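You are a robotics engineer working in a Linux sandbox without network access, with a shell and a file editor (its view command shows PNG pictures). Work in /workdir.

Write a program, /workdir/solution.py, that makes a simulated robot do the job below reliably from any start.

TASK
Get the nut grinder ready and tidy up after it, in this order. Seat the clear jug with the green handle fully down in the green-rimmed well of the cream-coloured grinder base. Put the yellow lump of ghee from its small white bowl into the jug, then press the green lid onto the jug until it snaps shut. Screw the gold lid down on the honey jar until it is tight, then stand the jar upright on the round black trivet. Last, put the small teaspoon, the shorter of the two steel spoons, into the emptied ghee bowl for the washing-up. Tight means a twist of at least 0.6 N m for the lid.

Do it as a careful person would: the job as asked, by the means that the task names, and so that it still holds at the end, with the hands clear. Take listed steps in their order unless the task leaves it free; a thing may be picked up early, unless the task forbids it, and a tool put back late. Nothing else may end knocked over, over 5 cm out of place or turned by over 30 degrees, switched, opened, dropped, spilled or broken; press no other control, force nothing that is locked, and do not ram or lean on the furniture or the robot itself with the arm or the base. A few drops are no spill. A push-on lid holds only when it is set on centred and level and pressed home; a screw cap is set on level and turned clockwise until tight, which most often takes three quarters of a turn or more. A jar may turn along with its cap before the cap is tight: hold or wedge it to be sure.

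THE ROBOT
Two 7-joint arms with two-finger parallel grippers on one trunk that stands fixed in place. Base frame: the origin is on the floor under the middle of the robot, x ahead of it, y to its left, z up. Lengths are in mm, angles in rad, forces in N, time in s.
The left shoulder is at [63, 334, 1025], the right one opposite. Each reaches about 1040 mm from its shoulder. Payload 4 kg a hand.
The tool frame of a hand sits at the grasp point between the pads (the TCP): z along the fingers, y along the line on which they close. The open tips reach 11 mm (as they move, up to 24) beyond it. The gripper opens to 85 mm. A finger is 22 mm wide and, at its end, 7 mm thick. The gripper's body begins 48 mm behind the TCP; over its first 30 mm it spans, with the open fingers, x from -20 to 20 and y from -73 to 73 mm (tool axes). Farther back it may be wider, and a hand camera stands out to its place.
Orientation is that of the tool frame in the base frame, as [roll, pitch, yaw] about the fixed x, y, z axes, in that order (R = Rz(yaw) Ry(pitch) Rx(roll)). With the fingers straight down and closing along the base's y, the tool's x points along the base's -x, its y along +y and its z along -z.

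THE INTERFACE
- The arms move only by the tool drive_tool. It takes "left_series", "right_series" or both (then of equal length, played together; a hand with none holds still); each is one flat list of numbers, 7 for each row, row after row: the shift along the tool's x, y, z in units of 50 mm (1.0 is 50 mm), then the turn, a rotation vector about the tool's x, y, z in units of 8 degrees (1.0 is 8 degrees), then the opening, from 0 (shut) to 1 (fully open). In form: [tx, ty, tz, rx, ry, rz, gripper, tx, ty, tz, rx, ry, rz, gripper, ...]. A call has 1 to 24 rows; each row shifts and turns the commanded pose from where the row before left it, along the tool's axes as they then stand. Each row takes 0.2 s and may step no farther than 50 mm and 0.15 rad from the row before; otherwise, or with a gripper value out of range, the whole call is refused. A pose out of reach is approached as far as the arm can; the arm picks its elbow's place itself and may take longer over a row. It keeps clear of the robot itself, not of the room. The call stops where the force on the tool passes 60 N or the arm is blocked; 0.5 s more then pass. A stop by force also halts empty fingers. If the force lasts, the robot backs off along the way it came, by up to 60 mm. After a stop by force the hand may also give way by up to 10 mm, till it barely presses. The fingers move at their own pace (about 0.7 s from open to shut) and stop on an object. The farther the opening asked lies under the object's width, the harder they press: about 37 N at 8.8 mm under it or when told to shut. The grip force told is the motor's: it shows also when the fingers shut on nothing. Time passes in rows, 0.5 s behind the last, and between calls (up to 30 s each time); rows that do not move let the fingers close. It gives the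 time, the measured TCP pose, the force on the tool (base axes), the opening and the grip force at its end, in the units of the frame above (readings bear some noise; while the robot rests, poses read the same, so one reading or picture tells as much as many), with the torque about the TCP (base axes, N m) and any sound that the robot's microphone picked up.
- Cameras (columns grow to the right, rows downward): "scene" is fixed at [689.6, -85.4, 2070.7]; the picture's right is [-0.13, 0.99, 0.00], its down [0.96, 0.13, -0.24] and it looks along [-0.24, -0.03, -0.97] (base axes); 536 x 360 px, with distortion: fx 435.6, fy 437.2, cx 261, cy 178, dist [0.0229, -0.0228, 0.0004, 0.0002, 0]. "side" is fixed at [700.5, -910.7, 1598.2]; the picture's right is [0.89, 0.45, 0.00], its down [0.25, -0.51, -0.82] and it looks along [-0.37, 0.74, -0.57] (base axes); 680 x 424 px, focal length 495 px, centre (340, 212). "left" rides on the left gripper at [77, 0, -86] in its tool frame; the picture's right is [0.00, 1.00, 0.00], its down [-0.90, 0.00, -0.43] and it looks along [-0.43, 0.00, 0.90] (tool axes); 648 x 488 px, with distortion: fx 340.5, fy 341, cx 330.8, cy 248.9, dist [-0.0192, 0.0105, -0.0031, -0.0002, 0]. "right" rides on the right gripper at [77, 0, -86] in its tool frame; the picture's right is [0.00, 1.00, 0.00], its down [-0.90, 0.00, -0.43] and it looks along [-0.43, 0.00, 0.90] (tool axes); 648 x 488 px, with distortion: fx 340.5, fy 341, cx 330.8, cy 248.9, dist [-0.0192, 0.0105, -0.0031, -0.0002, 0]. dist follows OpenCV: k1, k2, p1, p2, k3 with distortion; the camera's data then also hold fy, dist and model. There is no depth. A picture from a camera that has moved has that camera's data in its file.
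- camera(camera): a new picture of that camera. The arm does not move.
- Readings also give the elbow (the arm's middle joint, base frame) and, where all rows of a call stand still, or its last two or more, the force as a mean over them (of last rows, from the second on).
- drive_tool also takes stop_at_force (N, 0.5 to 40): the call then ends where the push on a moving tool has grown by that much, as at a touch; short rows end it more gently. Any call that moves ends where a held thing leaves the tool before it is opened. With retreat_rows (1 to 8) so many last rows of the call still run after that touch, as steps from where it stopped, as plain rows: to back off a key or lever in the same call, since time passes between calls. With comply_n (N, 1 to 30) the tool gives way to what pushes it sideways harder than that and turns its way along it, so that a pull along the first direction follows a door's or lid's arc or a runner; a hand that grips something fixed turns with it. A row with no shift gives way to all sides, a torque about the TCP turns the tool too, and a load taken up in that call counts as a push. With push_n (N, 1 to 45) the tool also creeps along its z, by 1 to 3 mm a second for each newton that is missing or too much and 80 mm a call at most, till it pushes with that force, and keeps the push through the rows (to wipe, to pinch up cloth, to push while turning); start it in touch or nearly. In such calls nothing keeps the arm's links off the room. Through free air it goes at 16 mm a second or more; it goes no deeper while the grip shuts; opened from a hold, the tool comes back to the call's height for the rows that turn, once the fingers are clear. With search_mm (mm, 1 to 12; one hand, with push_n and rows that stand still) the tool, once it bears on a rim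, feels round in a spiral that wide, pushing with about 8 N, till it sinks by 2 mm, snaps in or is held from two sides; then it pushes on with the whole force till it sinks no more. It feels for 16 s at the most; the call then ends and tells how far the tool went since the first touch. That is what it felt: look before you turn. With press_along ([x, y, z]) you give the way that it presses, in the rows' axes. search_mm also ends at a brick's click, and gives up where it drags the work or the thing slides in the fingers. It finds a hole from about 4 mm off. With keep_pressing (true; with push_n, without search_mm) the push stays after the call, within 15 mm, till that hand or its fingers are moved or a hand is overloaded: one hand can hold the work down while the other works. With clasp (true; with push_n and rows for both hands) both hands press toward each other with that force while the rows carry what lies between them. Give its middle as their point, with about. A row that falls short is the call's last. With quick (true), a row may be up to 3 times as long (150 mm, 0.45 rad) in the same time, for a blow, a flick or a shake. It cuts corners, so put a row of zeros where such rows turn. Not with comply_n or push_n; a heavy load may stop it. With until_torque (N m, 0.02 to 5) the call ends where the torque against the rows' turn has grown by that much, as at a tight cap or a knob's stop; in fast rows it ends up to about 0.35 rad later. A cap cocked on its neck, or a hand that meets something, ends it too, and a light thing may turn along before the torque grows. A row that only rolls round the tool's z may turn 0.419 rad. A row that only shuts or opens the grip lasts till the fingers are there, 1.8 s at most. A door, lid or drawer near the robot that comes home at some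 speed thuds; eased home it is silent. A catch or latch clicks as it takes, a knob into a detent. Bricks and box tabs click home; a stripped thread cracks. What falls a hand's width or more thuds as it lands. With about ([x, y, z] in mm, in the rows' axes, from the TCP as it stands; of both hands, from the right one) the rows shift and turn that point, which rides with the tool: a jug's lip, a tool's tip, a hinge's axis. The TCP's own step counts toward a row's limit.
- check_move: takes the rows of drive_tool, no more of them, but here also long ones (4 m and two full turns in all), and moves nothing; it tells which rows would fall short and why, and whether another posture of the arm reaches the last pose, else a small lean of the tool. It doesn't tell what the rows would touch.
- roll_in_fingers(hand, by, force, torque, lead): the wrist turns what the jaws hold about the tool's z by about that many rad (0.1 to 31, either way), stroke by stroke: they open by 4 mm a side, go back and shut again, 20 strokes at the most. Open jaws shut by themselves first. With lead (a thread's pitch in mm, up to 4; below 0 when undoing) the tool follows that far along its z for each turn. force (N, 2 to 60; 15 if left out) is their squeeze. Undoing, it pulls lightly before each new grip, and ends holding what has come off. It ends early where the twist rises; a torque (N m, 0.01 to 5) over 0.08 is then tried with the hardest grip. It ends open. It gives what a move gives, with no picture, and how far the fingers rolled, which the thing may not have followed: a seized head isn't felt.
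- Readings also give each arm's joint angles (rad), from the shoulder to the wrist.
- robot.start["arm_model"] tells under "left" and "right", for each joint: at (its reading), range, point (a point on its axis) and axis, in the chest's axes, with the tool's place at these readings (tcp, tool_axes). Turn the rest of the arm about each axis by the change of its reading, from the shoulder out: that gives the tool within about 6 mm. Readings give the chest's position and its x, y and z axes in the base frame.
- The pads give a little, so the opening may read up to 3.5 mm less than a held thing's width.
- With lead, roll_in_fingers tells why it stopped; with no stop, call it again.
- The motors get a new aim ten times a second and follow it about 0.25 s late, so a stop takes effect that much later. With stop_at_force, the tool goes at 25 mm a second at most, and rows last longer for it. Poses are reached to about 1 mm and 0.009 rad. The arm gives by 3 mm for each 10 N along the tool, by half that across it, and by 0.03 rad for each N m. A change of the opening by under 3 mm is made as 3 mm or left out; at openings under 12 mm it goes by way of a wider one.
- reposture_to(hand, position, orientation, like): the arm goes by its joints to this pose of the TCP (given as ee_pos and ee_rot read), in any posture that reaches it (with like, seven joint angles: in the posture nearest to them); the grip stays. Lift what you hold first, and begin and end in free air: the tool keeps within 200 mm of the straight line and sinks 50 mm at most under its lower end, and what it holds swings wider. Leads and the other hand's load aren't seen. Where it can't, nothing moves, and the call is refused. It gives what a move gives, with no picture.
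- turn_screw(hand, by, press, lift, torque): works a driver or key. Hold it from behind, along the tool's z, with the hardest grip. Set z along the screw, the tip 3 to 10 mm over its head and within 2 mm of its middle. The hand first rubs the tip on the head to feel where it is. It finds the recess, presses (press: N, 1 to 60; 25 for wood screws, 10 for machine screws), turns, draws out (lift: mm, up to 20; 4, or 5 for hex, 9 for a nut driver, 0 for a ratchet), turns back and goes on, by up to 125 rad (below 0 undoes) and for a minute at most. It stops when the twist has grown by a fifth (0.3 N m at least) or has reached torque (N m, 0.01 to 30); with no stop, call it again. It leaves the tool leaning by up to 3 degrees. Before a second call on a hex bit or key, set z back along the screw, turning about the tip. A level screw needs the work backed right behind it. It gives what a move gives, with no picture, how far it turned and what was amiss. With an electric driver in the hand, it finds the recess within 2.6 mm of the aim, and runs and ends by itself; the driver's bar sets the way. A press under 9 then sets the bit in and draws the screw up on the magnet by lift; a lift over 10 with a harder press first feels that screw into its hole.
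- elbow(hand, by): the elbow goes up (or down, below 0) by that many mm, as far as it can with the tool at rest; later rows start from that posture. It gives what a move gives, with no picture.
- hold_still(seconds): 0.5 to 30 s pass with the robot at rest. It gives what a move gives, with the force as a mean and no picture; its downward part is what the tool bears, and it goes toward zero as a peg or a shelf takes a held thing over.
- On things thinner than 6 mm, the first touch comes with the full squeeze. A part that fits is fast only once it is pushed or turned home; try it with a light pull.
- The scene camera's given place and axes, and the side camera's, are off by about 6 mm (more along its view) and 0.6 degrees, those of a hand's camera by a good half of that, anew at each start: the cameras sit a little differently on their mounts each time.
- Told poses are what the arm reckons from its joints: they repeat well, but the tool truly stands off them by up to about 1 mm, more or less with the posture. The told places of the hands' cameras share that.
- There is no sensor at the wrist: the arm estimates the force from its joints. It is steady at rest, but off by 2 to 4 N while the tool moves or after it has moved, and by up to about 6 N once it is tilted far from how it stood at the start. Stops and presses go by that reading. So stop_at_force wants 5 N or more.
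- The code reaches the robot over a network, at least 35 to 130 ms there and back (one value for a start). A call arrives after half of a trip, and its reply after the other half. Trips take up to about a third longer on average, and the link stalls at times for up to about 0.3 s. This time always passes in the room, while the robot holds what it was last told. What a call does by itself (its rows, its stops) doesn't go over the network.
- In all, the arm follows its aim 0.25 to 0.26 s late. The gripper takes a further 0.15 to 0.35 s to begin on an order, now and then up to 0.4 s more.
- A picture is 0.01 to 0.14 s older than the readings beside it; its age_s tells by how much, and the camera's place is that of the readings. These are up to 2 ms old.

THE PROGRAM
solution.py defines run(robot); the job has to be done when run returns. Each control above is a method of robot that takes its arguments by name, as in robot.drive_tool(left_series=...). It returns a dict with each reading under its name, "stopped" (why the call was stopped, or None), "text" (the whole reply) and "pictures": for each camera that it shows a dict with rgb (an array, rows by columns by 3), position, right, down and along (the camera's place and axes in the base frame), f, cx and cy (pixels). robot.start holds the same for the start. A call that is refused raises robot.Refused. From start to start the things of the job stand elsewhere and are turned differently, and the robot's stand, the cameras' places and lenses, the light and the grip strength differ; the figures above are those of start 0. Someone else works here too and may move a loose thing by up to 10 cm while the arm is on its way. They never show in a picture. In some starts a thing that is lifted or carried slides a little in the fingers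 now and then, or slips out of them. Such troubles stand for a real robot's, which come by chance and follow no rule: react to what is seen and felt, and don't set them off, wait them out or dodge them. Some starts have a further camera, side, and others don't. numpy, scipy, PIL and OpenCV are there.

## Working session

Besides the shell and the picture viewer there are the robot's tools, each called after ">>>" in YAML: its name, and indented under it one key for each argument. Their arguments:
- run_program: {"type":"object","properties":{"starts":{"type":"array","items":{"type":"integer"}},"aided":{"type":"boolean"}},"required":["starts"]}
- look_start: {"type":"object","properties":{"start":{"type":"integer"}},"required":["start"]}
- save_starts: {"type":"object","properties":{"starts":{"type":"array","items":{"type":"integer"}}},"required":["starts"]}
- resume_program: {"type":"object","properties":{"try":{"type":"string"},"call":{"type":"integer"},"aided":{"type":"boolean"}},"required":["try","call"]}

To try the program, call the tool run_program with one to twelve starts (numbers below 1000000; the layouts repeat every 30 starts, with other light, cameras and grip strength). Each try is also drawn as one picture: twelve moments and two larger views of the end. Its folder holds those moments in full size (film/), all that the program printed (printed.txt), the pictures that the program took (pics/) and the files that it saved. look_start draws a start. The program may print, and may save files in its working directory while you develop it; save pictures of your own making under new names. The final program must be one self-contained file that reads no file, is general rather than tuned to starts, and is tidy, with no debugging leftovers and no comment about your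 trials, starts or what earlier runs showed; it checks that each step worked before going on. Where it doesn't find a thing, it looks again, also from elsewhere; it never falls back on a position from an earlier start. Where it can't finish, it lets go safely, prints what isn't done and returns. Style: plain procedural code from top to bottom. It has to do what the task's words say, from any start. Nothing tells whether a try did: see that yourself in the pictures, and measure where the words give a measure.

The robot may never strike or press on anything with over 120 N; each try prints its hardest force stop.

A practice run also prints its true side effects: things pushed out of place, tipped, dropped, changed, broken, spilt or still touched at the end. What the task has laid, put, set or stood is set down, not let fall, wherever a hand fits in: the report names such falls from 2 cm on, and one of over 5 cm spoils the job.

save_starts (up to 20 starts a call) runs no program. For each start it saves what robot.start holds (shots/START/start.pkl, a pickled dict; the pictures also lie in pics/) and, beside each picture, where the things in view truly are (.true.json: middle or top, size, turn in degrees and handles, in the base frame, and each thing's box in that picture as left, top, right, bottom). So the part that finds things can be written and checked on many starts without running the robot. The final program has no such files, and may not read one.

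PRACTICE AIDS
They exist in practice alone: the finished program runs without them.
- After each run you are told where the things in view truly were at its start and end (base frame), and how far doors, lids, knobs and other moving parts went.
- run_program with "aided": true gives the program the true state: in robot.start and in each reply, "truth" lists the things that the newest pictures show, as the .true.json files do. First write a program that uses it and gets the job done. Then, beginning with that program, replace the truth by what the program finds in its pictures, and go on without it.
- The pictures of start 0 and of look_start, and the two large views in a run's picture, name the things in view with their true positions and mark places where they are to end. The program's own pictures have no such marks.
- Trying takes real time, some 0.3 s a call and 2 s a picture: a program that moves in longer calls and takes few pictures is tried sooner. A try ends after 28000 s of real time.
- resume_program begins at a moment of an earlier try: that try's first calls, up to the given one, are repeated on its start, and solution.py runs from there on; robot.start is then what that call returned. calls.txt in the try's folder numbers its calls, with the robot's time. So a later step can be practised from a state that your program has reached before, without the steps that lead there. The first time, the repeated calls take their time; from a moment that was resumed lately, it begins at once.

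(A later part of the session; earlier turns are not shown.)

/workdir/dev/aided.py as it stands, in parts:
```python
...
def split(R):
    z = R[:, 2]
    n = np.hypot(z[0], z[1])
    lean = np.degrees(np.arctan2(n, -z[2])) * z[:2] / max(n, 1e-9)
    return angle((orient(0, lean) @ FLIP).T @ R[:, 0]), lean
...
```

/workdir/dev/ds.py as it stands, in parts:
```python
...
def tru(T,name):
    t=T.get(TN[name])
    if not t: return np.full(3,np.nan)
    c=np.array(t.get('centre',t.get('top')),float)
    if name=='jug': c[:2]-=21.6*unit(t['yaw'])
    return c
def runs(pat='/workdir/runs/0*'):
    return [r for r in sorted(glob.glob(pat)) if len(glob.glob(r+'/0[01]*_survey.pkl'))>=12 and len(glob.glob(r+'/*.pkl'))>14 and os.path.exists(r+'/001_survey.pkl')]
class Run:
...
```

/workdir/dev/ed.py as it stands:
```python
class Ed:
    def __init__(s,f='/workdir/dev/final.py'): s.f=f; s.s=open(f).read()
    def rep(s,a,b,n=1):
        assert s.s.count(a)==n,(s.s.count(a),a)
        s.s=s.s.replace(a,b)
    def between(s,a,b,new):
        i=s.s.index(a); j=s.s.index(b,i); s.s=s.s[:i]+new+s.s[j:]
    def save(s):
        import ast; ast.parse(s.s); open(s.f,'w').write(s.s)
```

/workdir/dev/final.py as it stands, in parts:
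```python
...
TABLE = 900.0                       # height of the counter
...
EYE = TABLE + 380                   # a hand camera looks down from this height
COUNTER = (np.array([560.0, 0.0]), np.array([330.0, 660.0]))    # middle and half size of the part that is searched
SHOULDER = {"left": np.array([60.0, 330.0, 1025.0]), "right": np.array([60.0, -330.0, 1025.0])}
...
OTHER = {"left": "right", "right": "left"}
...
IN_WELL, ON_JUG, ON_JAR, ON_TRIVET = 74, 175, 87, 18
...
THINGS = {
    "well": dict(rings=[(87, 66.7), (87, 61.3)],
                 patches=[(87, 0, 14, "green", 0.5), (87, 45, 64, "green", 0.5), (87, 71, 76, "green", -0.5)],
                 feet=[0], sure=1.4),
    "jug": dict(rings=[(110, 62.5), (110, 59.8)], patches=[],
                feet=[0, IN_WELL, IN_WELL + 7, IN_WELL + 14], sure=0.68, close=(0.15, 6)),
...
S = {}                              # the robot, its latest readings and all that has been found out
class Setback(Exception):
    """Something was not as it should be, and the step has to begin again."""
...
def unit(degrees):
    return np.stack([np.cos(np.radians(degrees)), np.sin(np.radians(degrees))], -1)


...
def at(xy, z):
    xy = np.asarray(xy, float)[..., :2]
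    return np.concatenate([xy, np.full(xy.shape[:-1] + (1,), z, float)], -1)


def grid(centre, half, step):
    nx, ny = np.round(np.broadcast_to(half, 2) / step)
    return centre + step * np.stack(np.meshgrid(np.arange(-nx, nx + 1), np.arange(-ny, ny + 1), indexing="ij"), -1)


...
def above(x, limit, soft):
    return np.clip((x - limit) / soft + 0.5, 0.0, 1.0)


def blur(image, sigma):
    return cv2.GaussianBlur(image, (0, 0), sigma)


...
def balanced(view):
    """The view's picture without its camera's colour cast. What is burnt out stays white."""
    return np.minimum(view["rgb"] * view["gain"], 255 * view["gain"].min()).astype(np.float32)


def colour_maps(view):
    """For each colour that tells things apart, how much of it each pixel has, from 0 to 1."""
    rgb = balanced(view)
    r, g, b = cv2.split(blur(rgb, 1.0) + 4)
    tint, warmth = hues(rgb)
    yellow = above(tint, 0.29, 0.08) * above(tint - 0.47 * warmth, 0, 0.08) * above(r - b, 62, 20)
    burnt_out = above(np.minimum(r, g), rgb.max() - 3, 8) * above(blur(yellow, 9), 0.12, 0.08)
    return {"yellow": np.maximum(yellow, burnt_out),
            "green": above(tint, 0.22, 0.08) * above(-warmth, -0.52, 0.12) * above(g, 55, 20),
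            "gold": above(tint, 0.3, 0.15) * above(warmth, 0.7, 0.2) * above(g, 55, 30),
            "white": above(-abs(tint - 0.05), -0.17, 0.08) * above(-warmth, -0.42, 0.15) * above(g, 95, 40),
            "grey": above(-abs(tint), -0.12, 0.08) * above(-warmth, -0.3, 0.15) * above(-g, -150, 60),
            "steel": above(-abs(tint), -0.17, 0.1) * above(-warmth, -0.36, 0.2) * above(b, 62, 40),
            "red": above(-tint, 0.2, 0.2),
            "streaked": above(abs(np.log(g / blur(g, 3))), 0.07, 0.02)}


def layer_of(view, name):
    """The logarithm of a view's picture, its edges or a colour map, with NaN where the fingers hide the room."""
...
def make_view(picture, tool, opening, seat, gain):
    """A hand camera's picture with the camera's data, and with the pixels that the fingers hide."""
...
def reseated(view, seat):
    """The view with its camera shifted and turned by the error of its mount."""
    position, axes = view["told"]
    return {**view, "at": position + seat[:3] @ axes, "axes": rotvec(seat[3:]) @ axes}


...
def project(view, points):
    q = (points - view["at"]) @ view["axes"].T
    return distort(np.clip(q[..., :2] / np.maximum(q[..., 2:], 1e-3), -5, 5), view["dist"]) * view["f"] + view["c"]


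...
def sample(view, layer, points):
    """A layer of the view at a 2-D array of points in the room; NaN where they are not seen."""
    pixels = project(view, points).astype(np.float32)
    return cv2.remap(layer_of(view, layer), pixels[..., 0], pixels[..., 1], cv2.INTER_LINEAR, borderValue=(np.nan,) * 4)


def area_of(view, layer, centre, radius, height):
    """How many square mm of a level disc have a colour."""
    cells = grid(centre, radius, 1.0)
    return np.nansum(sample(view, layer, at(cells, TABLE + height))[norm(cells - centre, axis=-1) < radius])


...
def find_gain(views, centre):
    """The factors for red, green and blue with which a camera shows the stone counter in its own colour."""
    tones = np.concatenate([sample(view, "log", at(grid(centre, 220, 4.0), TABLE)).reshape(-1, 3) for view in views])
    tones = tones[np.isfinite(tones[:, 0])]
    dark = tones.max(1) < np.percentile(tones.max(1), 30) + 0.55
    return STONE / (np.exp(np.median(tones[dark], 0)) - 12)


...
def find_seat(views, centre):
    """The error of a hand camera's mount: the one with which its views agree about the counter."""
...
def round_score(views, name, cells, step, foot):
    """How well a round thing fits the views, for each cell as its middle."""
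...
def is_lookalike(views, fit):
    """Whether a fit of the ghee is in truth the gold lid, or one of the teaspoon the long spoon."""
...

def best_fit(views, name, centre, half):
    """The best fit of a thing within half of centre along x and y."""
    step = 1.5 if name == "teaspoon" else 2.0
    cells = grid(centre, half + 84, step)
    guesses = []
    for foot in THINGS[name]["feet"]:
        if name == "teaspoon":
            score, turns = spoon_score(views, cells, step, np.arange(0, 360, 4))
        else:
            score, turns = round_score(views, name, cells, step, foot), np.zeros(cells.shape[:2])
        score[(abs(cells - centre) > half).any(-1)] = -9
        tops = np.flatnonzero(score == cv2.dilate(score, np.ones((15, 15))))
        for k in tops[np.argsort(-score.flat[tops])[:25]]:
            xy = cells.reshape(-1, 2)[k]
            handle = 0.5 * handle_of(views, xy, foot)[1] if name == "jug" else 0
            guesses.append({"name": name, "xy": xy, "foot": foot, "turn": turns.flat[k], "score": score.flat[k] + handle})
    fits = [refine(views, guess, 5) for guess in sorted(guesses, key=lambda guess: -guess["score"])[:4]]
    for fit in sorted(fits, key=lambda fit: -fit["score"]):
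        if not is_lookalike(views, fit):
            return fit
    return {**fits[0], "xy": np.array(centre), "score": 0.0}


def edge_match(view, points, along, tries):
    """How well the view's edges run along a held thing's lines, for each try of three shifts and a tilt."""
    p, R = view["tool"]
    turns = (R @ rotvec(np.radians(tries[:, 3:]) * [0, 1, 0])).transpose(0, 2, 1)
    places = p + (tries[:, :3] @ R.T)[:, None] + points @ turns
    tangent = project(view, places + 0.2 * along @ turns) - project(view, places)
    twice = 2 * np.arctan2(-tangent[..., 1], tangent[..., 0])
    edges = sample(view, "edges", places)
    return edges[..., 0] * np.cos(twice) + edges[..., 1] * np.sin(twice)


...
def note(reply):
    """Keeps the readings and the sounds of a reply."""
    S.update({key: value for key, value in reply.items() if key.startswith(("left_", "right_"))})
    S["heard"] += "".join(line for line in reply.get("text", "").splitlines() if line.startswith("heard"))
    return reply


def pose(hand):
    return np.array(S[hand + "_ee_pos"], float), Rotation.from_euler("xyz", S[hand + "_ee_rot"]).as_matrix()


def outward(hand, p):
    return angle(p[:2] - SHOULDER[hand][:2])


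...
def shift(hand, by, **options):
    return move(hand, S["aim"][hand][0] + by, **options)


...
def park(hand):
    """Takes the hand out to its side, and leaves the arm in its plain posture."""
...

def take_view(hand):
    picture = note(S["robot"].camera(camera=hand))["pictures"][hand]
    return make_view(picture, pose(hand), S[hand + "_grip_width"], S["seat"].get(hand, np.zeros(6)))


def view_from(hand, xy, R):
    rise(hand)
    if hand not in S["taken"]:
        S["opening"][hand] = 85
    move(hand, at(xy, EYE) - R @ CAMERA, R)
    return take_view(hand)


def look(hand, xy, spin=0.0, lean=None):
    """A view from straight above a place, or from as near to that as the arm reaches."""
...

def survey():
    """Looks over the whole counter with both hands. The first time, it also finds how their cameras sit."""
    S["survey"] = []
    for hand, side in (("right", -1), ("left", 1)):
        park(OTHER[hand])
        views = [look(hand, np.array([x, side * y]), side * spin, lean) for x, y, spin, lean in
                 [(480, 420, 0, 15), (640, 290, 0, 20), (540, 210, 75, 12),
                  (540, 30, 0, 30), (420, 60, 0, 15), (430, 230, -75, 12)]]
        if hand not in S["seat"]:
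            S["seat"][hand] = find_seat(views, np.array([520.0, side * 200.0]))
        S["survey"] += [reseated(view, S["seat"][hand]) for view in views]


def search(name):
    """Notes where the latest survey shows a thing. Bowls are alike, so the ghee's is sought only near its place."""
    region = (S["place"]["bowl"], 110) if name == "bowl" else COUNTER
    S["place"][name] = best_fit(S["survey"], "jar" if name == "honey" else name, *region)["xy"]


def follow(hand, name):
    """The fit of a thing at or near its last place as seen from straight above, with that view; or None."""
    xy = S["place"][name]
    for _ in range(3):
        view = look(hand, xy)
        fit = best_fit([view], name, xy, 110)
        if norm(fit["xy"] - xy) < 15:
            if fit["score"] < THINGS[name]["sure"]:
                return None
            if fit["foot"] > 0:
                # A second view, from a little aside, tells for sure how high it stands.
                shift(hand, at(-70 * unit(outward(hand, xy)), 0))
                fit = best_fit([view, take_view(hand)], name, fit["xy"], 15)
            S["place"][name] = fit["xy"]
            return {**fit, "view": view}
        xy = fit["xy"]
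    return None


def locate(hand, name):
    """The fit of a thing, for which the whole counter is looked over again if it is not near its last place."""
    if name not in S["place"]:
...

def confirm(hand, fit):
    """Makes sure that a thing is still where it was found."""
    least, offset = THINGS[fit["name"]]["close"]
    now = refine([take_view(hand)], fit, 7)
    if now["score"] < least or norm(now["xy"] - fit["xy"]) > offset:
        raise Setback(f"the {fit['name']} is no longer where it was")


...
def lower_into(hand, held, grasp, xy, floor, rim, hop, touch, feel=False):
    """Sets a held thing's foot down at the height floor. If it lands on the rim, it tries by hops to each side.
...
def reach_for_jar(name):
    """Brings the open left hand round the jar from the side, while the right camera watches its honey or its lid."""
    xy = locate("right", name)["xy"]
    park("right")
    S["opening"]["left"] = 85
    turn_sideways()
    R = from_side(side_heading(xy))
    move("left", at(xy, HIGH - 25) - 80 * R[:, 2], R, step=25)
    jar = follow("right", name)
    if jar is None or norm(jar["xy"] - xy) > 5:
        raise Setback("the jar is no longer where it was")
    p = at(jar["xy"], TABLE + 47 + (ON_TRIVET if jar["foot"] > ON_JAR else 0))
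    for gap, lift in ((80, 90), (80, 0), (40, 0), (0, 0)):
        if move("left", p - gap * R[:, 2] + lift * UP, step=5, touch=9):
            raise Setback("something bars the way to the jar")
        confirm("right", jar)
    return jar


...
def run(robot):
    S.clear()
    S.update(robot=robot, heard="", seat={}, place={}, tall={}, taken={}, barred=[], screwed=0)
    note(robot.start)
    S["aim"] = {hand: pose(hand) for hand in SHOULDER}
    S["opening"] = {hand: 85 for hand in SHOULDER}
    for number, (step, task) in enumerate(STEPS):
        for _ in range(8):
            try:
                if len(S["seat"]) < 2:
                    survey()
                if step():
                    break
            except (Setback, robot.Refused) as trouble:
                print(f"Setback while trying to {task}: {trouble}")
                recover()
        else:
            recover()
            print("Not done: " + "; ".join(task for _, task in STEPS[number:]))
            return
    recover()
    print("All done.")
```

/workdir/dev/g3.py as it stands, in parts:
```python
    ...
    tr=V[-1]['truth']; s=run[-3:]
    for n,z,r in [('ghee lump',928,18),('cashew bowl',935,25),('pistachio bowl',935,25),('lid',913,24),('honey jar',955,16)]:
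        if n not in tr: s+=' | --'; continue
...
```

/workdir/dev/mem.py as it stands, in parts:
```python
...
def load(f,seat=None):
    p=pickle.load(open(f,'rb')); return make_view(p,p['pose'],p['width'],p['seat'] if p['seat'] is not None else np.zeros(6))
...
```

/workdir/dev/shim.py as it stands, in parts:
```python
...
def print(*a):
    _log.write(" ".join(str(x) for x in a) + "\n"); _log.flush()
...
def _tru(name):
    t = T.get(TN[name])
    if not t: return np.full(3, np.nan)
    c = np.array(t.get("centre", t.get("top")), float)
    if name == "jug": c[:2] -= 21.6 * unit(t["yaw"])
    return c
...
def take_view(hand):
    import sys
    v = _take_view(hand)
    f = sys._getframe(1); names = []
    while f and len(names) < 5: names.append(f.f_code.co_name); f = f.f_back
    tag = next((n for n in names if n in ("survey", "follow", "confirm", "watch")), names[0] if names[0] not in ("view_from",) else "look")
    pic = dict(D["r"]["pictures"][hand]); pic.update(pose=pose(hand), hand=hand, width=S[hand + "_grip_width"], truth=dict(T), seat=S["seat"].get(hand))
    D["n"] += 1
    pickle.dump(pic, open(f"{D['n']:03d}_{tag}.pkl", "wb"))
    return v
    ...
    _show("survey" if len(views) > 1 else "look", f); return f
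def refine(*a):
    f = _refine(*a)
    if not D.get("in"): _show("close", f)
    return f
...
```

View /tmp/v.png

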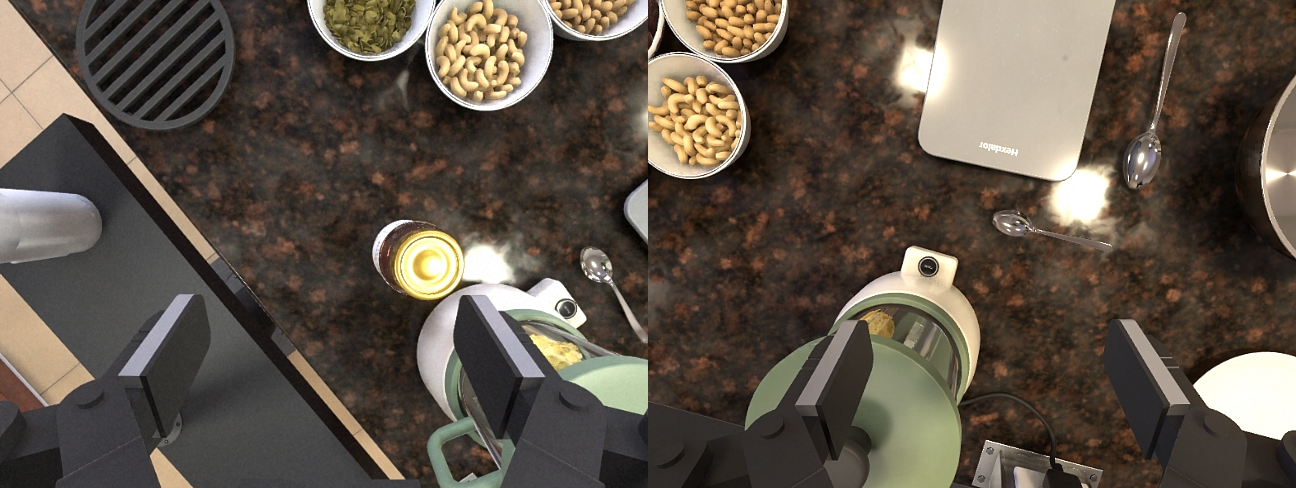

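```bash
cd /workdir; sed -n 163,176p runs/038_start234/log.txt | sed 's/ J\[[^]]*\]//' | cut -c1-170; cd dev; cat > ed7.py <<'E'
from ed import Ed
e=Ed()
e.rep('above(np.minimum(r, g), rgb.max() - 3, 8)','above(np.minimum(r, g), 250 * view["gain"].min(), 8)')
e.rep('''def best_fit(views, name, centre, half):
    """The best fit of a thing within half of centre along x and y."""''','''def ranked_fits(views, name, centre, half, count):
    """Up to count fits of a thing within half of centre along x and y, the best first."""''')
e.between('''    fits = [refine(views, guess, 5) for guess in sorted(guesses''','''def edge_match(''','''    fits = [refine(views, guess, 5) for guess in sorted(guesses, key=lambda guess: -guess["score"])[:count]]
    return (fit for fit in sorted(fits, key=lambda fit: -fit["score"]) if not is_lookalike(views, fit))


def best_fit(views, name, centre, half):
    nothing = {"name": name, "xy": np.array(centre), "foot": 0, "turn": 0, "score": 0.0}
    return next(ranked_fits(views, name, centre, half, 4), nothing)


''')
e.between('''def take_view(hand):''','''def view_from(''','''def take_view(hand):
    picture = note(S["robot"].camera(camera=hand))["pictures"][hand]
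    return make_view(picture, pose(hand), S[hand + "_grip_width"], *S["camera"].get(hand, (np.zeros(6), np.ones(3))))


''')
e.between('''def survey():''','''def confirm(''','''def survey():
    """Looks over the whole counter with both hands. The first time, it also finds their cameras' errors."""
    S["survey"] = []
    for hand, side in (("right", -1), ("left", 1)):
        park(OTHER[hand])
        views = [look(hand, np.array([x, side * y]), side * spin, lean) for x, y, spin, lean in
                 [(480, 420, 0, 15), (640, 290, 0, 20), (540, 210, 75, 12),
                  (540, 30, 0, 30), (420, 60, 0, 15), (430, 230, -75, 12)]]
        if hand not in S["camera"]:
            centre = np.array([520.0, side * 200.0])
            gain = find_gain(views, centre)
            views = [{**view, "gain": gain, "layers": {}} for view in views]
            S["camera"][hand] = (find_seat(views, centre), gain)
        S["survey"] += [{**reseated(view, S["camera"][hand][0]), "layers": {}} for view in views]


def likely_places(hand, name):
    """Where the latest survey shows a thing. Bowls are alike, so the ghee's is sought only near its last place."""
    region = (S["place"]["bowl"], 110) if name == "bowl" else COUNTER
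    views = [{**view, "layers": {}} for view in S["survey"]]
    places = []
    for fit in ranked_fits(views, "jar" if name == "honey" else name, *region, 10):
        if norm(fit["xy"] - SHOULDER[hand][:2]) < FAR and all(norm(fit["xy"] - xy) > 70 for xy in places):
            places.append(fit["xy"])
    return places[:4]


def follow(hand, name, xy):
    """The fit of a thing at or near a place as seen from straight above, with that view; or None."""
    sure = THINGS[name]["sure"]
    for _ in range(3):
        view = look(hand, xy)
        fit = best_fit([view], name, xy, 110)
        gap, xy = norm(fit["xy"] - xy), fit["xy"]
        if gap < 15 or norm(xy - SHOULDER[hand][:2]) > FAR:
            break
    score = fit["score"] if gap < 15 else 0
    if score > 0.6 * sure and (score < sure or fit["foot"] > 0):
        # A second view, from a little aside, gets round a glare and tells for sure how high the thing stands.
        shift(hand, at(-70 * unit(outward(hand, xy)), 0))
        aside = take_view(hand)
        fit = best_fit([view, aside], name, xy, 15)
        score = max(score, refine([aside], fit, 3)["score"])
    if score < sure:
        return None
    S["place"][name] = fit["xy"]
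    return {**fit, "view": view}


def locate(hand, name):
    """The fit of a thing, for which the whole counter is looked over again if it is not where it last was."""
    for again in (False, True):
        if again:
            survey()
        park(OTHER[hand])
        for xy in [S["place"][name]] if name in S["place"] and not again else likely_places(hand, name):
            fit = follow(hand, name, xy)
            if fit:
                return fit
    raise Setback(f"the {name} is not to be seen")


''')
e.rep('''jar = follow("right", name)''','''jar = follow("right", name, xy)''')
e.rep('''heard="", seat={}''','''heard="", camera={}''')
e.rep('''len(S["seat"]) < 2''','''len(S["camera"]) < 2 or len(S["survey"]) < 12''')
e.rep('''COUNTER = (np''','''FAR = 980.0                         # a hand seeks nothing farther than this from its shoulder
COUNTER = (np''')
e.save()
s=open('shim.py').read()
s=s.replace('seat=S["seat"].get(hand))','seat=S["camera"].get(hand, [None])[0])')
s=s.replace('''def refine(*a):''','''_likely = likely_places
def likely_places(hand, name):
    D["in"] = True; P = _likely(hand, name); D["in"] = False
    print(f"  PLACES {name} err", [round(float(norm(p - _tru(name)[:2]))) if T else p for p in P]); return P
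def refine(*a):''')
open('shim.py','w').write(s)
E
python ed7.py; grep -n '"seat"' final.py; cat > c5.py <<'E'
from ds import *
import resource,time
for d in runs(sys.argv[1]):
    r=Run(d); V=r.survey(); out=[]
    for name,hand in (('well','right'),('jug','right'),('ghee','left'),('green lid','right'),('gold lid','right'),('jar','right'),('trivet','left'),('teaspoon','right')):
        t=tru(r.T,name)[:2]; fits=list(ranked_fits([{**v,'layers':{}} for v in V],name,*COUNTER,10))
        good=[f['score'] for f in fits if norm(f['xy']-t)<25]; bad=[f for f in fits if not norm(f['xy']-t)<70 and norm(f['xy']-SHOULDER[hand][:2])<FAR]
        out.append(f"{name[:6]} {max(good+[0]):.2f}/{max([f['score'] for f in bad]+[0]):.2f}")
    print(d[-12:],' '.join(out),resource.getrusage(resource.RUSAGE_SELF).ru_maxrss//1024,flush=True)
E
(time python c5.py '/workdir/runs/038*') > /tmp/a.txt 2>&1 & python c5.py '/workdir/runs/035*' > /tmp/b.txt 2>&1; wait; cat /tmp/a.txt /tmp/b.txt
```

```text
407.8 l n31 [392.8, 89.5, 947.0] F[-0.6, 0.4, -4.7] w68.4 f36.3 tw-0.23 ['stopped in row 23 (left hand): the force on the tool changed by as much as was asked; the comman
409.0 r n2 [356.2, 46.5, 1179.6] F[-0.3, 1.1, -0.3] w59.2 f36.4 tw-0.26 
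  FIT close #48 honey [394.   89.6] foot 0 turn 0 score 1.14 err [-0.  -0.4]
414.2 r n19 [394.9, 59.5, 1164.9] F[-1.9, 1.1, 1.7] w59.2 f36.4 tw-0.10 
416.8 r n5 [393.5, 90.6, 1050.4] F[-1.7, 1.3, 0.6] w59.2 f37.2 tw-0.18 
  HELD gold lid slid [ 0.3 -0.4 -0.5] turned [-0.4  1.2 -0. ] err [-0.2 -0.2  0.5] tilt 1
418.9 r n3 [393.9, 90.9, 1024.7] F[-1.4, 0.2, 0.6] w59.2 f36.5 tw-0.20 
421.2 r n14 [394.0, 90.8, 1015.5] F[-2.8, 0.3, -0.2] w59.2 f37.5 tw-0.20 ['stopped in row 8 (right hand): the force on the tool changed by as much as was asked; the comma
429.4 r n1 [392.2, 86.3, 1008.9] F[-0.8, -0.2, 1.3] w59.2 f36.3 tw-0.03 ['the right tool went since the first touch: [-1.5, -4.6, 0.0]', 'stopped in row 1 (right hand): i
430.9 r n1 [392.3, 86.3, 1008.7] F[-0.6, 0.6, 1.2] w68.4 f0.0 tw-0.02 
  FIT close #50 gold lid [392.9  85.2] foot 89 turn 0 score 1.24 err [-0.1 -0.8]
Setback while trying to screw the gold lid tight on the honey jar: the gold lid is no longer where it was
433.1 r n4 [393.0, 84.1, 1068.3] F[-1.5, 1.4, 0.0] w68.4 f0.0 tw-0.06 
434.5 r n3 [392.9, 83.4, 1164.6] F[-0.2, 2.6, -0.2] w68.4 f0.1 tw-0.05 
Still running in the background as job /tmp/bash_jobs.1000/eaa0ce908369 (pid 28236).
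```

```bash
cat /tmp/a.txt /tmp/b.txt; tail -3 /tmp/bash_jobs.1000/eaa0ce908369/stderr; cd /workdir/dev; grep -n '"seat"' final.py shim.py
```

```text
038_start212 well 1.64/0.54 jug 1.03/0.31 ghee 0.86/0.62 green  1.45/0.35 gold l 1.24/0.50 jar 0.61/0.28 trivet 1.01/0.44 teaspo 1.05/0.67 264
038_start218 well 1.70/0.50 jug 0.99/0.33 ghee 0.94/0.57 green  1.52/0.44 gold l 1.39/0.49 jar 0.70/0.28 trivet 1.06/0.40 teaspo 1.09/0.70 267
038_start225 well 1.66/0.45 jug 1.01/0.28 ghee 0.74/0.65 green  1.40/0.43 gold l 1.33/0.46 jar 0.65/0.29 trivet 1.04/0.37 teaspo 0.99/0.57 269
038_start229 well 1.62/0.51 jug 1.06/0.34 ghee 1.00/0.62 green  1.50/0.30 gold l 1.27/0.50 jar 0.71/0.34 trivet 1.05/0.41 teaspo 0.94/0.69 274
038_start230 well 1.49/0.53 jug 1.00/0.38 ghee 1.12/0.63 green  1.27/0.47 gold l 1.17/0.52 jar 0.61/0.28 trivet 0.77/0.41 teaspo 0.94/0.59 281
038_start232 well 1.62/0.50 jug 1.04/0.31 ghee 1.11/0.68 green  1.50/0.40 gold l 1.37/0.50 jar 0.58/0.48 trivet 1.04/0.42 teaspo 1.04/0.54 281
038_start234 well 1.68/0.48 jug 1.00/0.31 ghee 1.10/0.66 green  1.55/0.43 gold l 1.41/0.52 jar 0.71/0.27 trivet 1.06/0.39 teaspo 1.07/0.59 281
038_start237 well 1.72/0.48 jug 1.06/0.31 ghee 1.13/0.69 green  1.55/0.41 gold l 1.37/0.49 jar 0.69/0.24 trivet 1.07/0.41 teaspo 0.98/0.63 281

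real	8m11.539s
user	7m59.107s
sys	0m4.343s
035_start145 well 1.61/0.50 jug 1.01/0.35 ghee 1.11/0.61 green  1.44/0.46 gold l 1.44/0.50 jar 0.72/0.32 trivet 1.03/0.41 teaspo 1.13/0.69 270
035_start146 well 1.63/0.50 jug 1.02/0.32 ghee 1.14/0.67 green  1.52/0.43 gold l 1.46/0.57 jar 0.71/0.23 trivet 1.08/0.42 teaspo 1.00/0.57 270
035_start148 well 1.63/0.49 jug 1.02/0.33 ghee 1.08/0.71 green  1.48/0.50 gold l 1.26/0.49 jar 0.71/0.44 trivet 1.02/0.40 teaspo 1.00/0.73 270
035_start149 well 1.55/0.54 jug 1.02/0.42 ghee 1.13/0.53 green  1.43/0.44 gold l 1.46/0.57 jar 0.70/0.30 trivet 1.06/0.38 teaspo 1.08/0.65 270
035_start155 well 1.55/0.51 jug 0.92/0.32 ghee 1.12/0.55 green  1.46/0.45 gold l 1.41/0.51 jar 0.71/0.48 trivet 1.01/0.40 teaspo 1.03/0.68 270
035_start161 well 1.66/0.52 jug 1.04/0.33 ghee 1.13/0.62 green  1.52/0.33 gold l 1.41/0.60 jar 0.67/0.31 trivet 1.04/0.43 teaspo 0.95/0.73 273
035_start171 well 1.55/0.55 jug 1.04/0.32 ghee 1.08/0.45 green  1.46/0.39 gold l 1.36/0.52 jar 0.67/0.38 trivet 1.02/0.44 teaspo 1.10/0.55 273
035_start173 well 1.59/0.50 jug 1.04/0.31 ghee 1.14/0.64 green  1.51/0.35 gold l 1.38/0.58 jar 0.64/0.42 trivet 0.97/0.40 teaspo 0.90/0.63 273
035_start176 well 1.56/0.47 jug 0.99/0.33 ghee 1.08/0.61 green  1.47/0.43 gold l 1.43/0.46 jar 0.77/0.37 trivet 1.07/0.42 teaspo 1.16/0.60 273
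035_start180 well 1.60/0.50 jug 0.97/0.36 ghee 1.14/0.69 green  1.49/0.34 gold l 1.44/0.66 jar 0.69/0.41 trivet 1.06/0.39 teaspo 0.92/0.69 273
```

```bash
cd /workdir/dev; cat > c6.py <<'E'
from ds import *
T=[]
for s in (225,212,218,234):
    r=Run(glob.glob(f'/workdir/runs/038_start{s}')[0]); V=r.survey(); t=tru(r.T,'ghee')[:2]
    fits=list(ranked_fits(V[6:],'ghee',t+[40,-80],200,6)); print(s,r.gain['left'],[( (f['xy']-t).round().tolist(),round(float(f['score']),2)) for f in fits[:4]])
    pts=at(grid(t+[40,-80],np.array([110,190]),1.0),TABLE+28)
    row=[]
    for v in (V[6],V[7]):
        rgb=np.nan_to_num(np.exp(sample(v,'log',pts))-12); y=np.nan_to_num(sample(v,'yellow',pts))
        row+=[np.clip(rgb,0,255),np.dstack([y*255]*3)]
    T.append(np.hstack(row))
cv2.imwrite('/tmp/v.png',np.vstack(T)[...,::-1].astype(np.uint8))
E
python c6.py
```

```text
225 [0.86 0.91 0.94] [([4.0, -7.0], 0.68), ([1.0, -110.0], 0.57), ([61.0, -197.0], 0.02), ([195.0, -215.0], 0.01)]
212 [0.78 0.79 0.81] [([3.0, -7.0], 0.86), ([7.0, -111.0], 0.54), ([62.0, -194.0], 0.03), ([196.0, -211.0], 0.01)]
218 [0.93 0.94 0.89] [([4.0, -6.0], 0.89), ([2.0, -110.0], 0.51), ([65.0, -198.0], 0.09), ([176.0, -226.0], 0.03)]
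234 [1.16 1.08 0.97] [([1.0, -2.0], 1.15), ([-2.0, -118.0], 0.67), ([55.0, -218.0], 0.16), ([177.0, -234.0], 0.05)]
```

View /tmp/v.png

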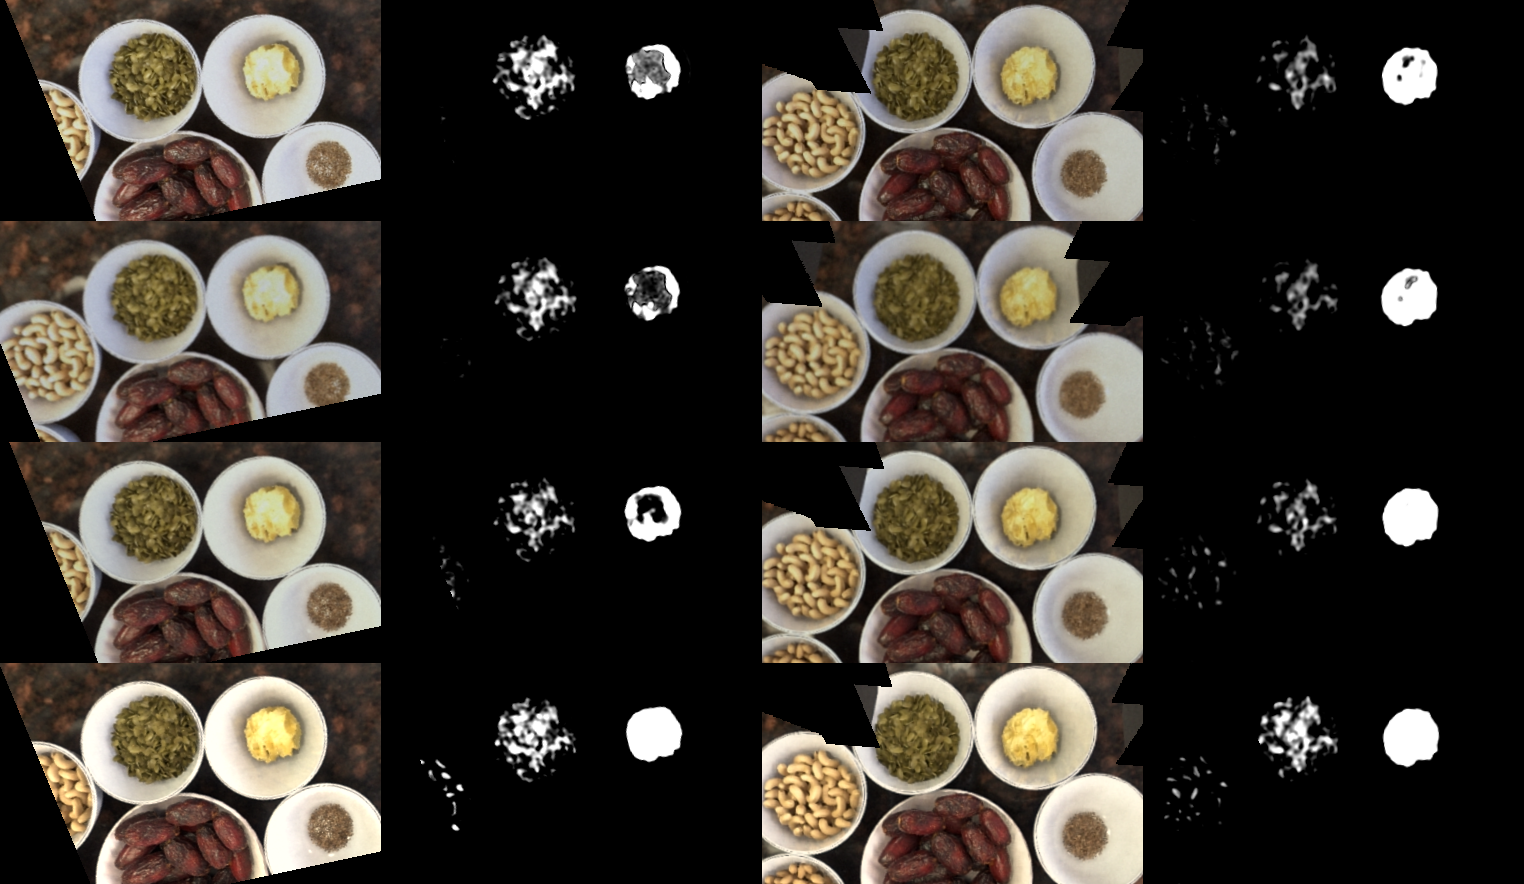

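```bash
cd /workdir/dev; cat > c7.py <<'E'
from ds import *
P={}
rng=np.random.default_rng(0)
def add(k,v,xy,z,r0,r1):
    g=grid(np.array(xy[:2],float),r1,2.0); d=norm(g-np.array(xy[:2]),axis=-1); m=(d>=r0)&(d<=r1)
    if 'b' not in v['layers']:
        a=blur(balanced(v),1.0); a[v['hidden']]=np.nan; v['layers']['b']=a
    c=sample(v,'b',at(g,z))[m]; c=c[np.isfinite(c[:,0])]
    if len(c)>30: c=c[rng.integers(0,len(c),40)]; P.setdefault(k,[]).append(np.c_[c,np.full(len(c),255*v['gain'].min())])
for d in runs():
    r=Run(d); T=r.T
    ns=[7,8]+[n for n,name,*_ in r.fits('look') if name=='ghee'][:1]+[n for n,name,*_ in r.fits('close') if name=='ghee'][:2]
    for n in ns:
        v=r.view(n); g=tru(T,'ghee')
        add('ghee',v,g,930,0,18); add('bowl',v,g,940,42,50)
        for k,z in (('pumpkin seed bowl',935),('cashew bowl',935)):
            if k in T: add(k,v,T[k]['centre'],z,0,25)
        add('gold',v,tru(T,'gold lid'),913,0,25)
    for n,name,xy,foot,*_ in r.fits('look'):
        if name=='jug' and foot>0:
            v=r.view(n); g=tru(v['truth'],'ghee')
            if norm(g[:2]-xy)<50: add('injug',v,g,g[2]+10,0,12)
pickle.dump(P,open('c7.pkl','wb'))
E
python c7.py; cat > c8.py <<'E'
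from ds import *
P={k:np.concatenate(v) for k,v in pickle.load(open('c7.pkl','rb')).items()}
col={'bowl':(160,160,160),'pumpkin seed bowl':(0,140,0),'cashew bowl':(255,0,0),'gold':(255,160,0),'ghee':(0,0,255),'injug':(200,0,200)}
def feats(c):
    r,g,b=(c[:,:3]+4).T; return dict(g=g,tint=np.log(g*g/r/b),warm=np.log(r/b),rel=g/c[:,3],gb=np.log(g/b),rg=np.log(r/g))
ims=[]
for (a,la,ha),(b,lb,hb) in [(('g',40,270),('gb',-0.2,1.3)),(('rel',0.2,1.05),('gb',-0.2,1.3)),(('rg',-0.1,0.4),('gb',-0.2,1.3))]:
    im=np.full((500,500,3),255,np.uint8)
    for k in col:
        f=feats(P[k]); x=((f[a]-la)/(ha-la)*500).astype(int).clip(0,499); y=(499-(f[b]-lb)/(hb-lb)*500).astype(int).clip(0,499); im[y,x]=col[k]
    for i in range(1,6):
        cv2.putText(im,f'{la+(ha-la)*i/6:.2f}',(int(500*i/6)-15,495),0,0.4,(0,0,0)); cv2.putText(im,f'{lb+(hb-lb)*i/6:.2f}',(0,500-int(500*i/6)),0,0.4,(0,0,0))
    cv2.putText(im,f'x {a} y {b}',(200,15),0,0.5,(0,0,0)); ims.append(im)
cv2.imwrite('/tmp/v.png',np.hstack(ims)[...,::-1])
for k in col: f=feats(P[k]); print(k,{n:np.percentile(f[n],[3,50,97]).round(2).tolist() for n in ('g','gb','rg')})
E
python c8.py
```

```text
bowl {'g': [97.66, 205.82, 256.42], 'gb': [-0.04, 0.11, 0.22], 'rg': [-0.02, 0.03, 0.1]}
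pumpkin seed bowl {'g': [45.08, 95.11, 145.01], 'gb': [0.46, 0.64, 0.85], 'rg': [0.11, 0.15, 0.19]}
cashew bowl {'g': [75.61, 166.67, 239.66], 'gb': [0.24, 0.4, 0.57], 'rg': [0.02, 0.19, 0.33]}
gold {'g': [41.74, 156.97, 232.2], 'gb': [-0.16, 0.73, 0.92], 'rg': [0.0, 0.18, 0.26]}
ghee {'g': [105.15, 208.48, 259.84], 'gb': [0.2, 0.59, 0.91], 'rg': [-0.02, 0.09, 0.23]}
injug {'g': [200.85, 241.71, 275.29], 'gb': [0.02, 0.39, 0.71], 'rg': [-0.04, 0.0, 0.14]}
```

View /tmp/v.png

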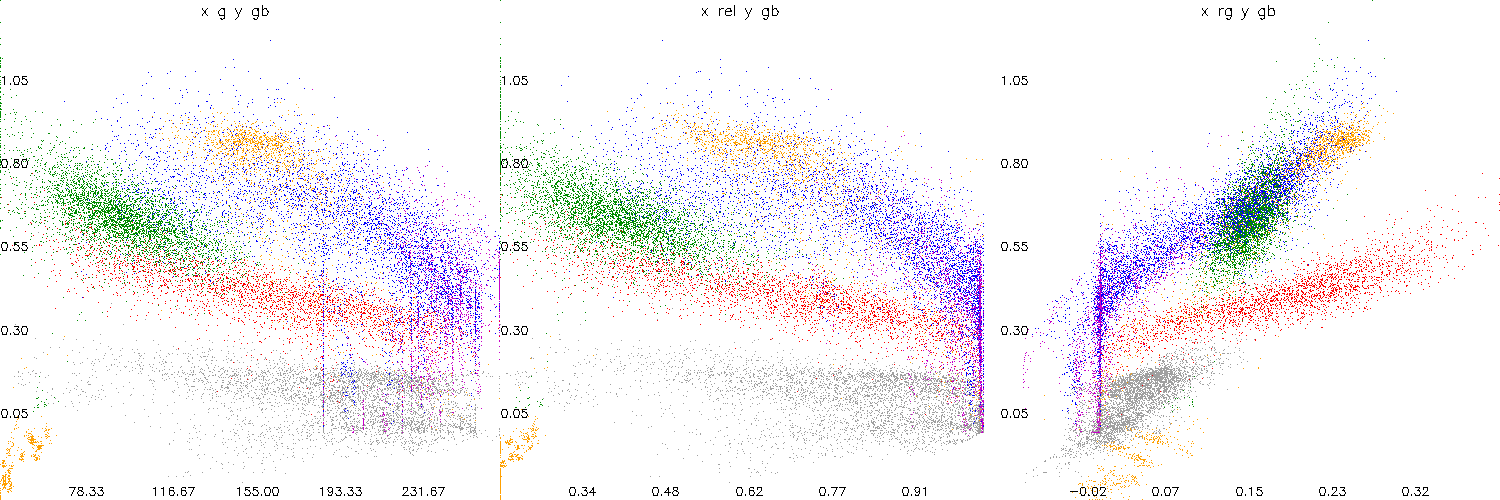

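```bash
cd /workdir/dev; cat > ed8.py <<'E'
from ed import Ed
e=Ed()
e.rep('''    yellow = above(tint, 0.29, 0.08) * above(tint - 0.47 * warmth, 0, 0.08) * above(r - b, 62, 20)
    burnt_out = above(np.minimum(r, g), 250 * view["gain"].min(), 8) * above(blur(yellow, 9), 0.12, 0.08)
''','''    yellow = above(tint - 0.11 * warmth, 0.23, 0.08) * above(tint + warmth, 0.62, 0.12) * above(g, 130, 50)
    burnt_out = above(np.minimum(r, g), 242 * view["gain"].min(), 12) * above(blur(yellow, 9), 0.25, 0.15)
''')
e.rep('''    Before each try, held tells from a picture how the thing sits in the fingers. With feel, the hand also feels
    round on the rim for the way in.
''','''    Before each try, held tells from a picture how the thing sits in the fingers. With feel, the hand also feels
    round on the rim for the way in. Gives the place at which the thing came to stand.
''')
e.rep('''        if pose(hand)[0][2] < p[2] + 0.55 * rim:
            return
''','''        if pose(hand)[0][2] < p[2] + 0.55 * rim:
            return (pose(hand)[0] + R @ foot)[:2]
''')
e.rep('''        lower_into("right", held_gold_lid, grasp''','''        xy = lower_into("right", held_gold_lid, grasp''')
e.rep('''confirm("right", {**jar, "name": "gold lid", "foot": ON_JAR + 2})''','''confirm("right", {**lid, "xy": xy, "foot": ON_JAR + 2})''')
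e.save()
E
python ed8.py; cat > c9.py <<'E'
from ds import *
R={}
def put(k,*a): R.setdefault(k,[]).append(a)
for d in runs():
    r=Run(d); V=r.survey(); t=tru(r.T,'ghee')[:2]; s=int(d.split('start')[1])
    cells=grid(np.array([560.,100]),np.array([300,560]),3.0); sc=round_score(V,'ghee',cells,3.0,0)
    dg=norm(cells-t,axis=-1); dl=norm(cells-tru(r.T,'gold lid')[:2],axis=-1)
    put('survey true/false',sc[dg<20].max(),sc[(dg>60)&(dl>60)].max(),s)
    for kind in ('look','close'):
      for n,name,xy,foot,turn,old in r.fits(kind):
        if n>110: continue
        if name=='ghee':
            v=r.view(n); g=tru(v['truth'],'ghee')[:2]
            if norm(g-xy)<15:
                f=refine([v],{'name':name,'xy':xy,'foot':0,'turn':0},8); put(kind+' score/err/olderr',f['score'],norm(f['xy']-g),norm(xy-g),s)
                if kind=='look':
                    cells=grid(xy,200,2.0); sc=round_score([v],'ghee',cells,2.0,0); put('look false',sc[(norm(cells-g,axis=-1)>60)&(norm(cells-tru(r.T,'gold lid')[:2],axis=-1)>60)].max(),s)
        if name=='jug' and kind=='look' and foot>0:
            v=r.view(n); g=tru(v['truth'],'ghee')[:2]
            put('area in' if norm(g-xy)<55 else 'area out',area_of(v,'yellow',xy,58,IN_WELL+30),s)
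for k,A in R.items(): A=np.array(A); print(k,len(A),'min',A.min(0)[:-1],'med',np.median(A,0)[:-1],'max',A.max(0)[:-1],'argmin',A[A[:,0].argmin(),-1])
E
time python c9.py
```

```text
survey true/false 28 min [0.84 0.08] med [1.11 0.17] max [1.13 0.68] argmin 225.0
area out 53 min [0.] med [13.1] max [543.16] argmin 171.0
look score/err/olderr 27 min [0.87 1.   0.98] med [1.17 2.69 2.56] max [1.18 5.6  5.61] argmin 148.0
look false 27 min [0.04] med [0.15] max [1.02] argmin 171.0
area in 52 min [478.42] med [1795.89] max [2556.98] argmin 212.0
close score/err/olderr 54 min [0.24 1.7  1.3 ] med [0.88 4.42 5.7 ] max [ 1.16 16.6   8.7 ] argmin 171.0
real	0m57.684s
user	0m45.530s
sys	0m12.277s
```

```bash
cd /workdir/dev; cat > c10.py <<'E'
from ds import *
C={'area':[],'false':[],'close':[],'in':[]}
for d in runs():
    r=Run(d); s=int(d.split('start')[1])
    for kind in ('look','close'):
      for n,name,xy,foot,turn,old in r.fits(kind):
        if n>110: continue
        if name=='ghee':
            v=r.view(n); g=tru(v['truth'],'ghee')[:2]
            if norm(g-xy)<15:
                if kind=='close': C['close'].append((refine([v],{'name':name,'xy':xy,'foot':0,'turn':0},8)['score'],d,n,at(xy,928)))
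                else:
                    cells=grid(xy,200,2.0); sc=round_score([v],'ghee',cells,2.0,0); sc[(norm(cells-g,axis=-1)<60)|(norm(cells-tru(r.T,'gold lid')[:2],axis=-1)<60)]=0
                    C['false'].append((-sc.max(),d,n,at(cells.reshape(-1,2)[sc.argmax()],928)))
        if name=='jug' and kind=='look' and foot>0:
            v=r.view(n); g=tru(v['truth'],'ghee')[:2]; a=area_of(v,'yellow',xy,58,IN_WELL+30)
            C['in' if norm(g-xy)<55 else 'area'].append((a if norm(g-xy)<55 else -a,d,n,at(xy,1000)))
T=[]
for k,L in C.items():
    L.sort(key=lambda x:x[0]); print(k,[(round(float(x[0]),2),x[1][-3:],x[2]) for x in L[:6]]); row=[]
    for sc,d,n,p in L[:3]:
        v=Run(d).view(n); u=project(v,p); w=130 if k=='close' else 100
        crop=lambda a:cv2.resize(cv2.getRectSubPix(a.astype(np.float32),(2*w,2*w),tuple(map(float,u))),(220,220))
        row+=[crop(balanced(v)),np.dstack([crop(np.nan_to_num(layer_of(v,'yellow'),nan=0.3))*255]*3)]
    T.append(np.hstack(row))
cv2.imwrite('/tmp/v.png',np.vstack(T).clip(0,255)[...,::-1].astype(np.uint8))
E
python c10.py
```

```text
area [(-543.16, '180', 21), (-428.32, '145', 21), (-208.1, '126', 21), (-154.28, '225', 21), (-116.57, '137', 21), (-113.08, '149', 21)]
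false [(-1.02, '143', 23), (-0.34, '180', 23), (-0.29, '145', 23), (-0.26, '148', 27), (-0.25, '237', 23), (-0.21, '126', 23)]
close [(0.24, '171', 25), (0.27, '229', 25), (0.36, '134', 25), (0.46, '212', 25), (0.47, '122', 25), (0.55, '161', 30)]
in [(478.42, '212', 27), (486.89, '225', 27), (605.24, '229', 27), (764.26, '229', 30), (794.74, '225', 30), (932.33, '155', 27)]
```

View /tmp/v.png

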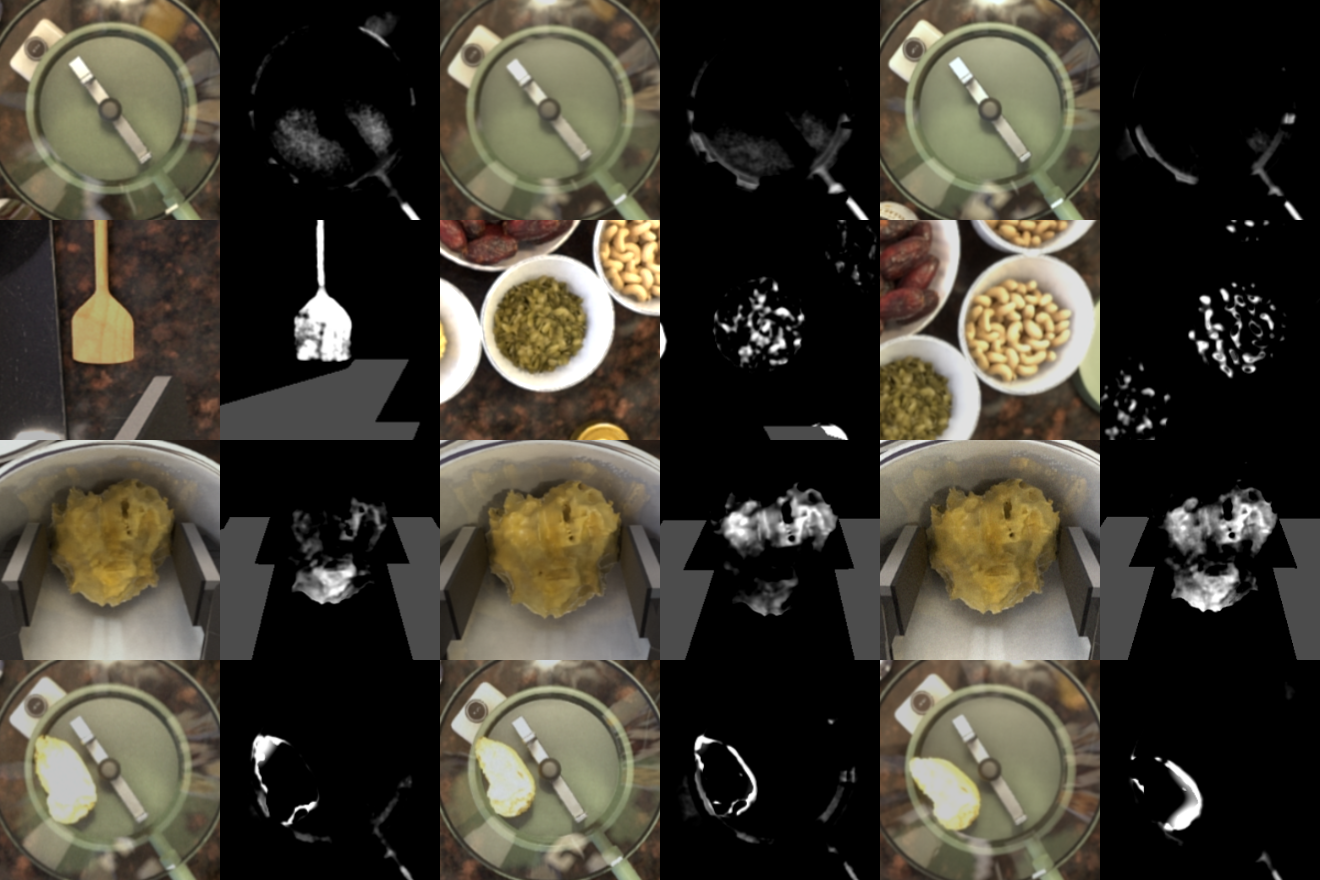

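```bash
cd /workdir/dev; cat > ed9.py <<'E'
from ed import Ed
e=Ed()
e.between('''    yellow = above(tint - 0.11''','''    return {"yellow"''','''    yellow = above(tint - np.maximum(0.27, 0.47 * warmth), 0, 0.08) * above(warmth, 0.37, 0.1) * above(r - b, 58, 20)
    burnt_out = above(np.minimum(r, g), 242 * view["gain"].min(), 12) * above(blur(yellow, 9), 0.1, 0.08)
''')
e.rep('''burnt_out),
''','''burnt_out),
            "bright": above(g, 145, 50),
''')
e.rep('''    "ghee": dict(rings=[], patches=[(28, 0, 19, "yellow", 0.6), (28, 0, 28, "yellow", 0.6), (28, 36, 46, "yellow", -1)],
                 feet=[0], sure=0.5, close=(0.4, 12)),''','''    "ghee": dict(rings=[], patches=[(28, 0, 19, "yellow", 0.6), (28, 0, 28, "yellow", 0.6), (28, 36, 46, "yellow", -1),
                                    (28, 0, 19, "bright", 0.6)], feet=[0], sure=1.05, close=(0.45, 12)),''')
e.save()
E
python ed9.py; python c9.py; python c10.py
```

```text
survey true/false 28 min [1.44 0.6 ] med [1.7  0.71] max [1.74 1.24] argmin 225.0
area out 53 min [0.] med [0.] max [3.65] argmin 126.0
look score/err/olderr 27 min [1.26 0.79 0.98] med [1.78 2.55 2.56] max [1.78 7.07 5.61] argmin 148.0
look false 27 min [0.6] med [0.74] max [1.63] argmin 212.0
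area in 52 min [305.84] med [1782.39] max [2569.71] argmin 225.0
close score/err/olderr 54 min [1.08 1.46 1.3 ] med [1.53 4.71 5.7 ] max [ 1.76 13.93  8.7 ] argmin 171.0
area [(-3.65, '173', 21), (-3.4, '225', 21), (-1.36, '173', 19), (-1.1, '155', 21), (-0.72, '122', 21), (-0.44, '122', 19)]
false [(-1.63, '143', 23), (-0.92, '180', 23), (-0.87, '148', 27), (-0.85, '237', 23), (-0.82, '138', 23), (-0.81, '234', 23)]
close [(1.08, '171', 25), (1.1, '229', 25), (1.13, '212', 25), (1.15, '134', 25), (1.22, '122', 25), (1.25, '161', 30)]
in [(305.84, '225', 27), (346.9, '212', 27), (428.3, '126', 27), (651.17, '229', 27), (715.11, '225', 30), (719.77, '148', 36)]
```

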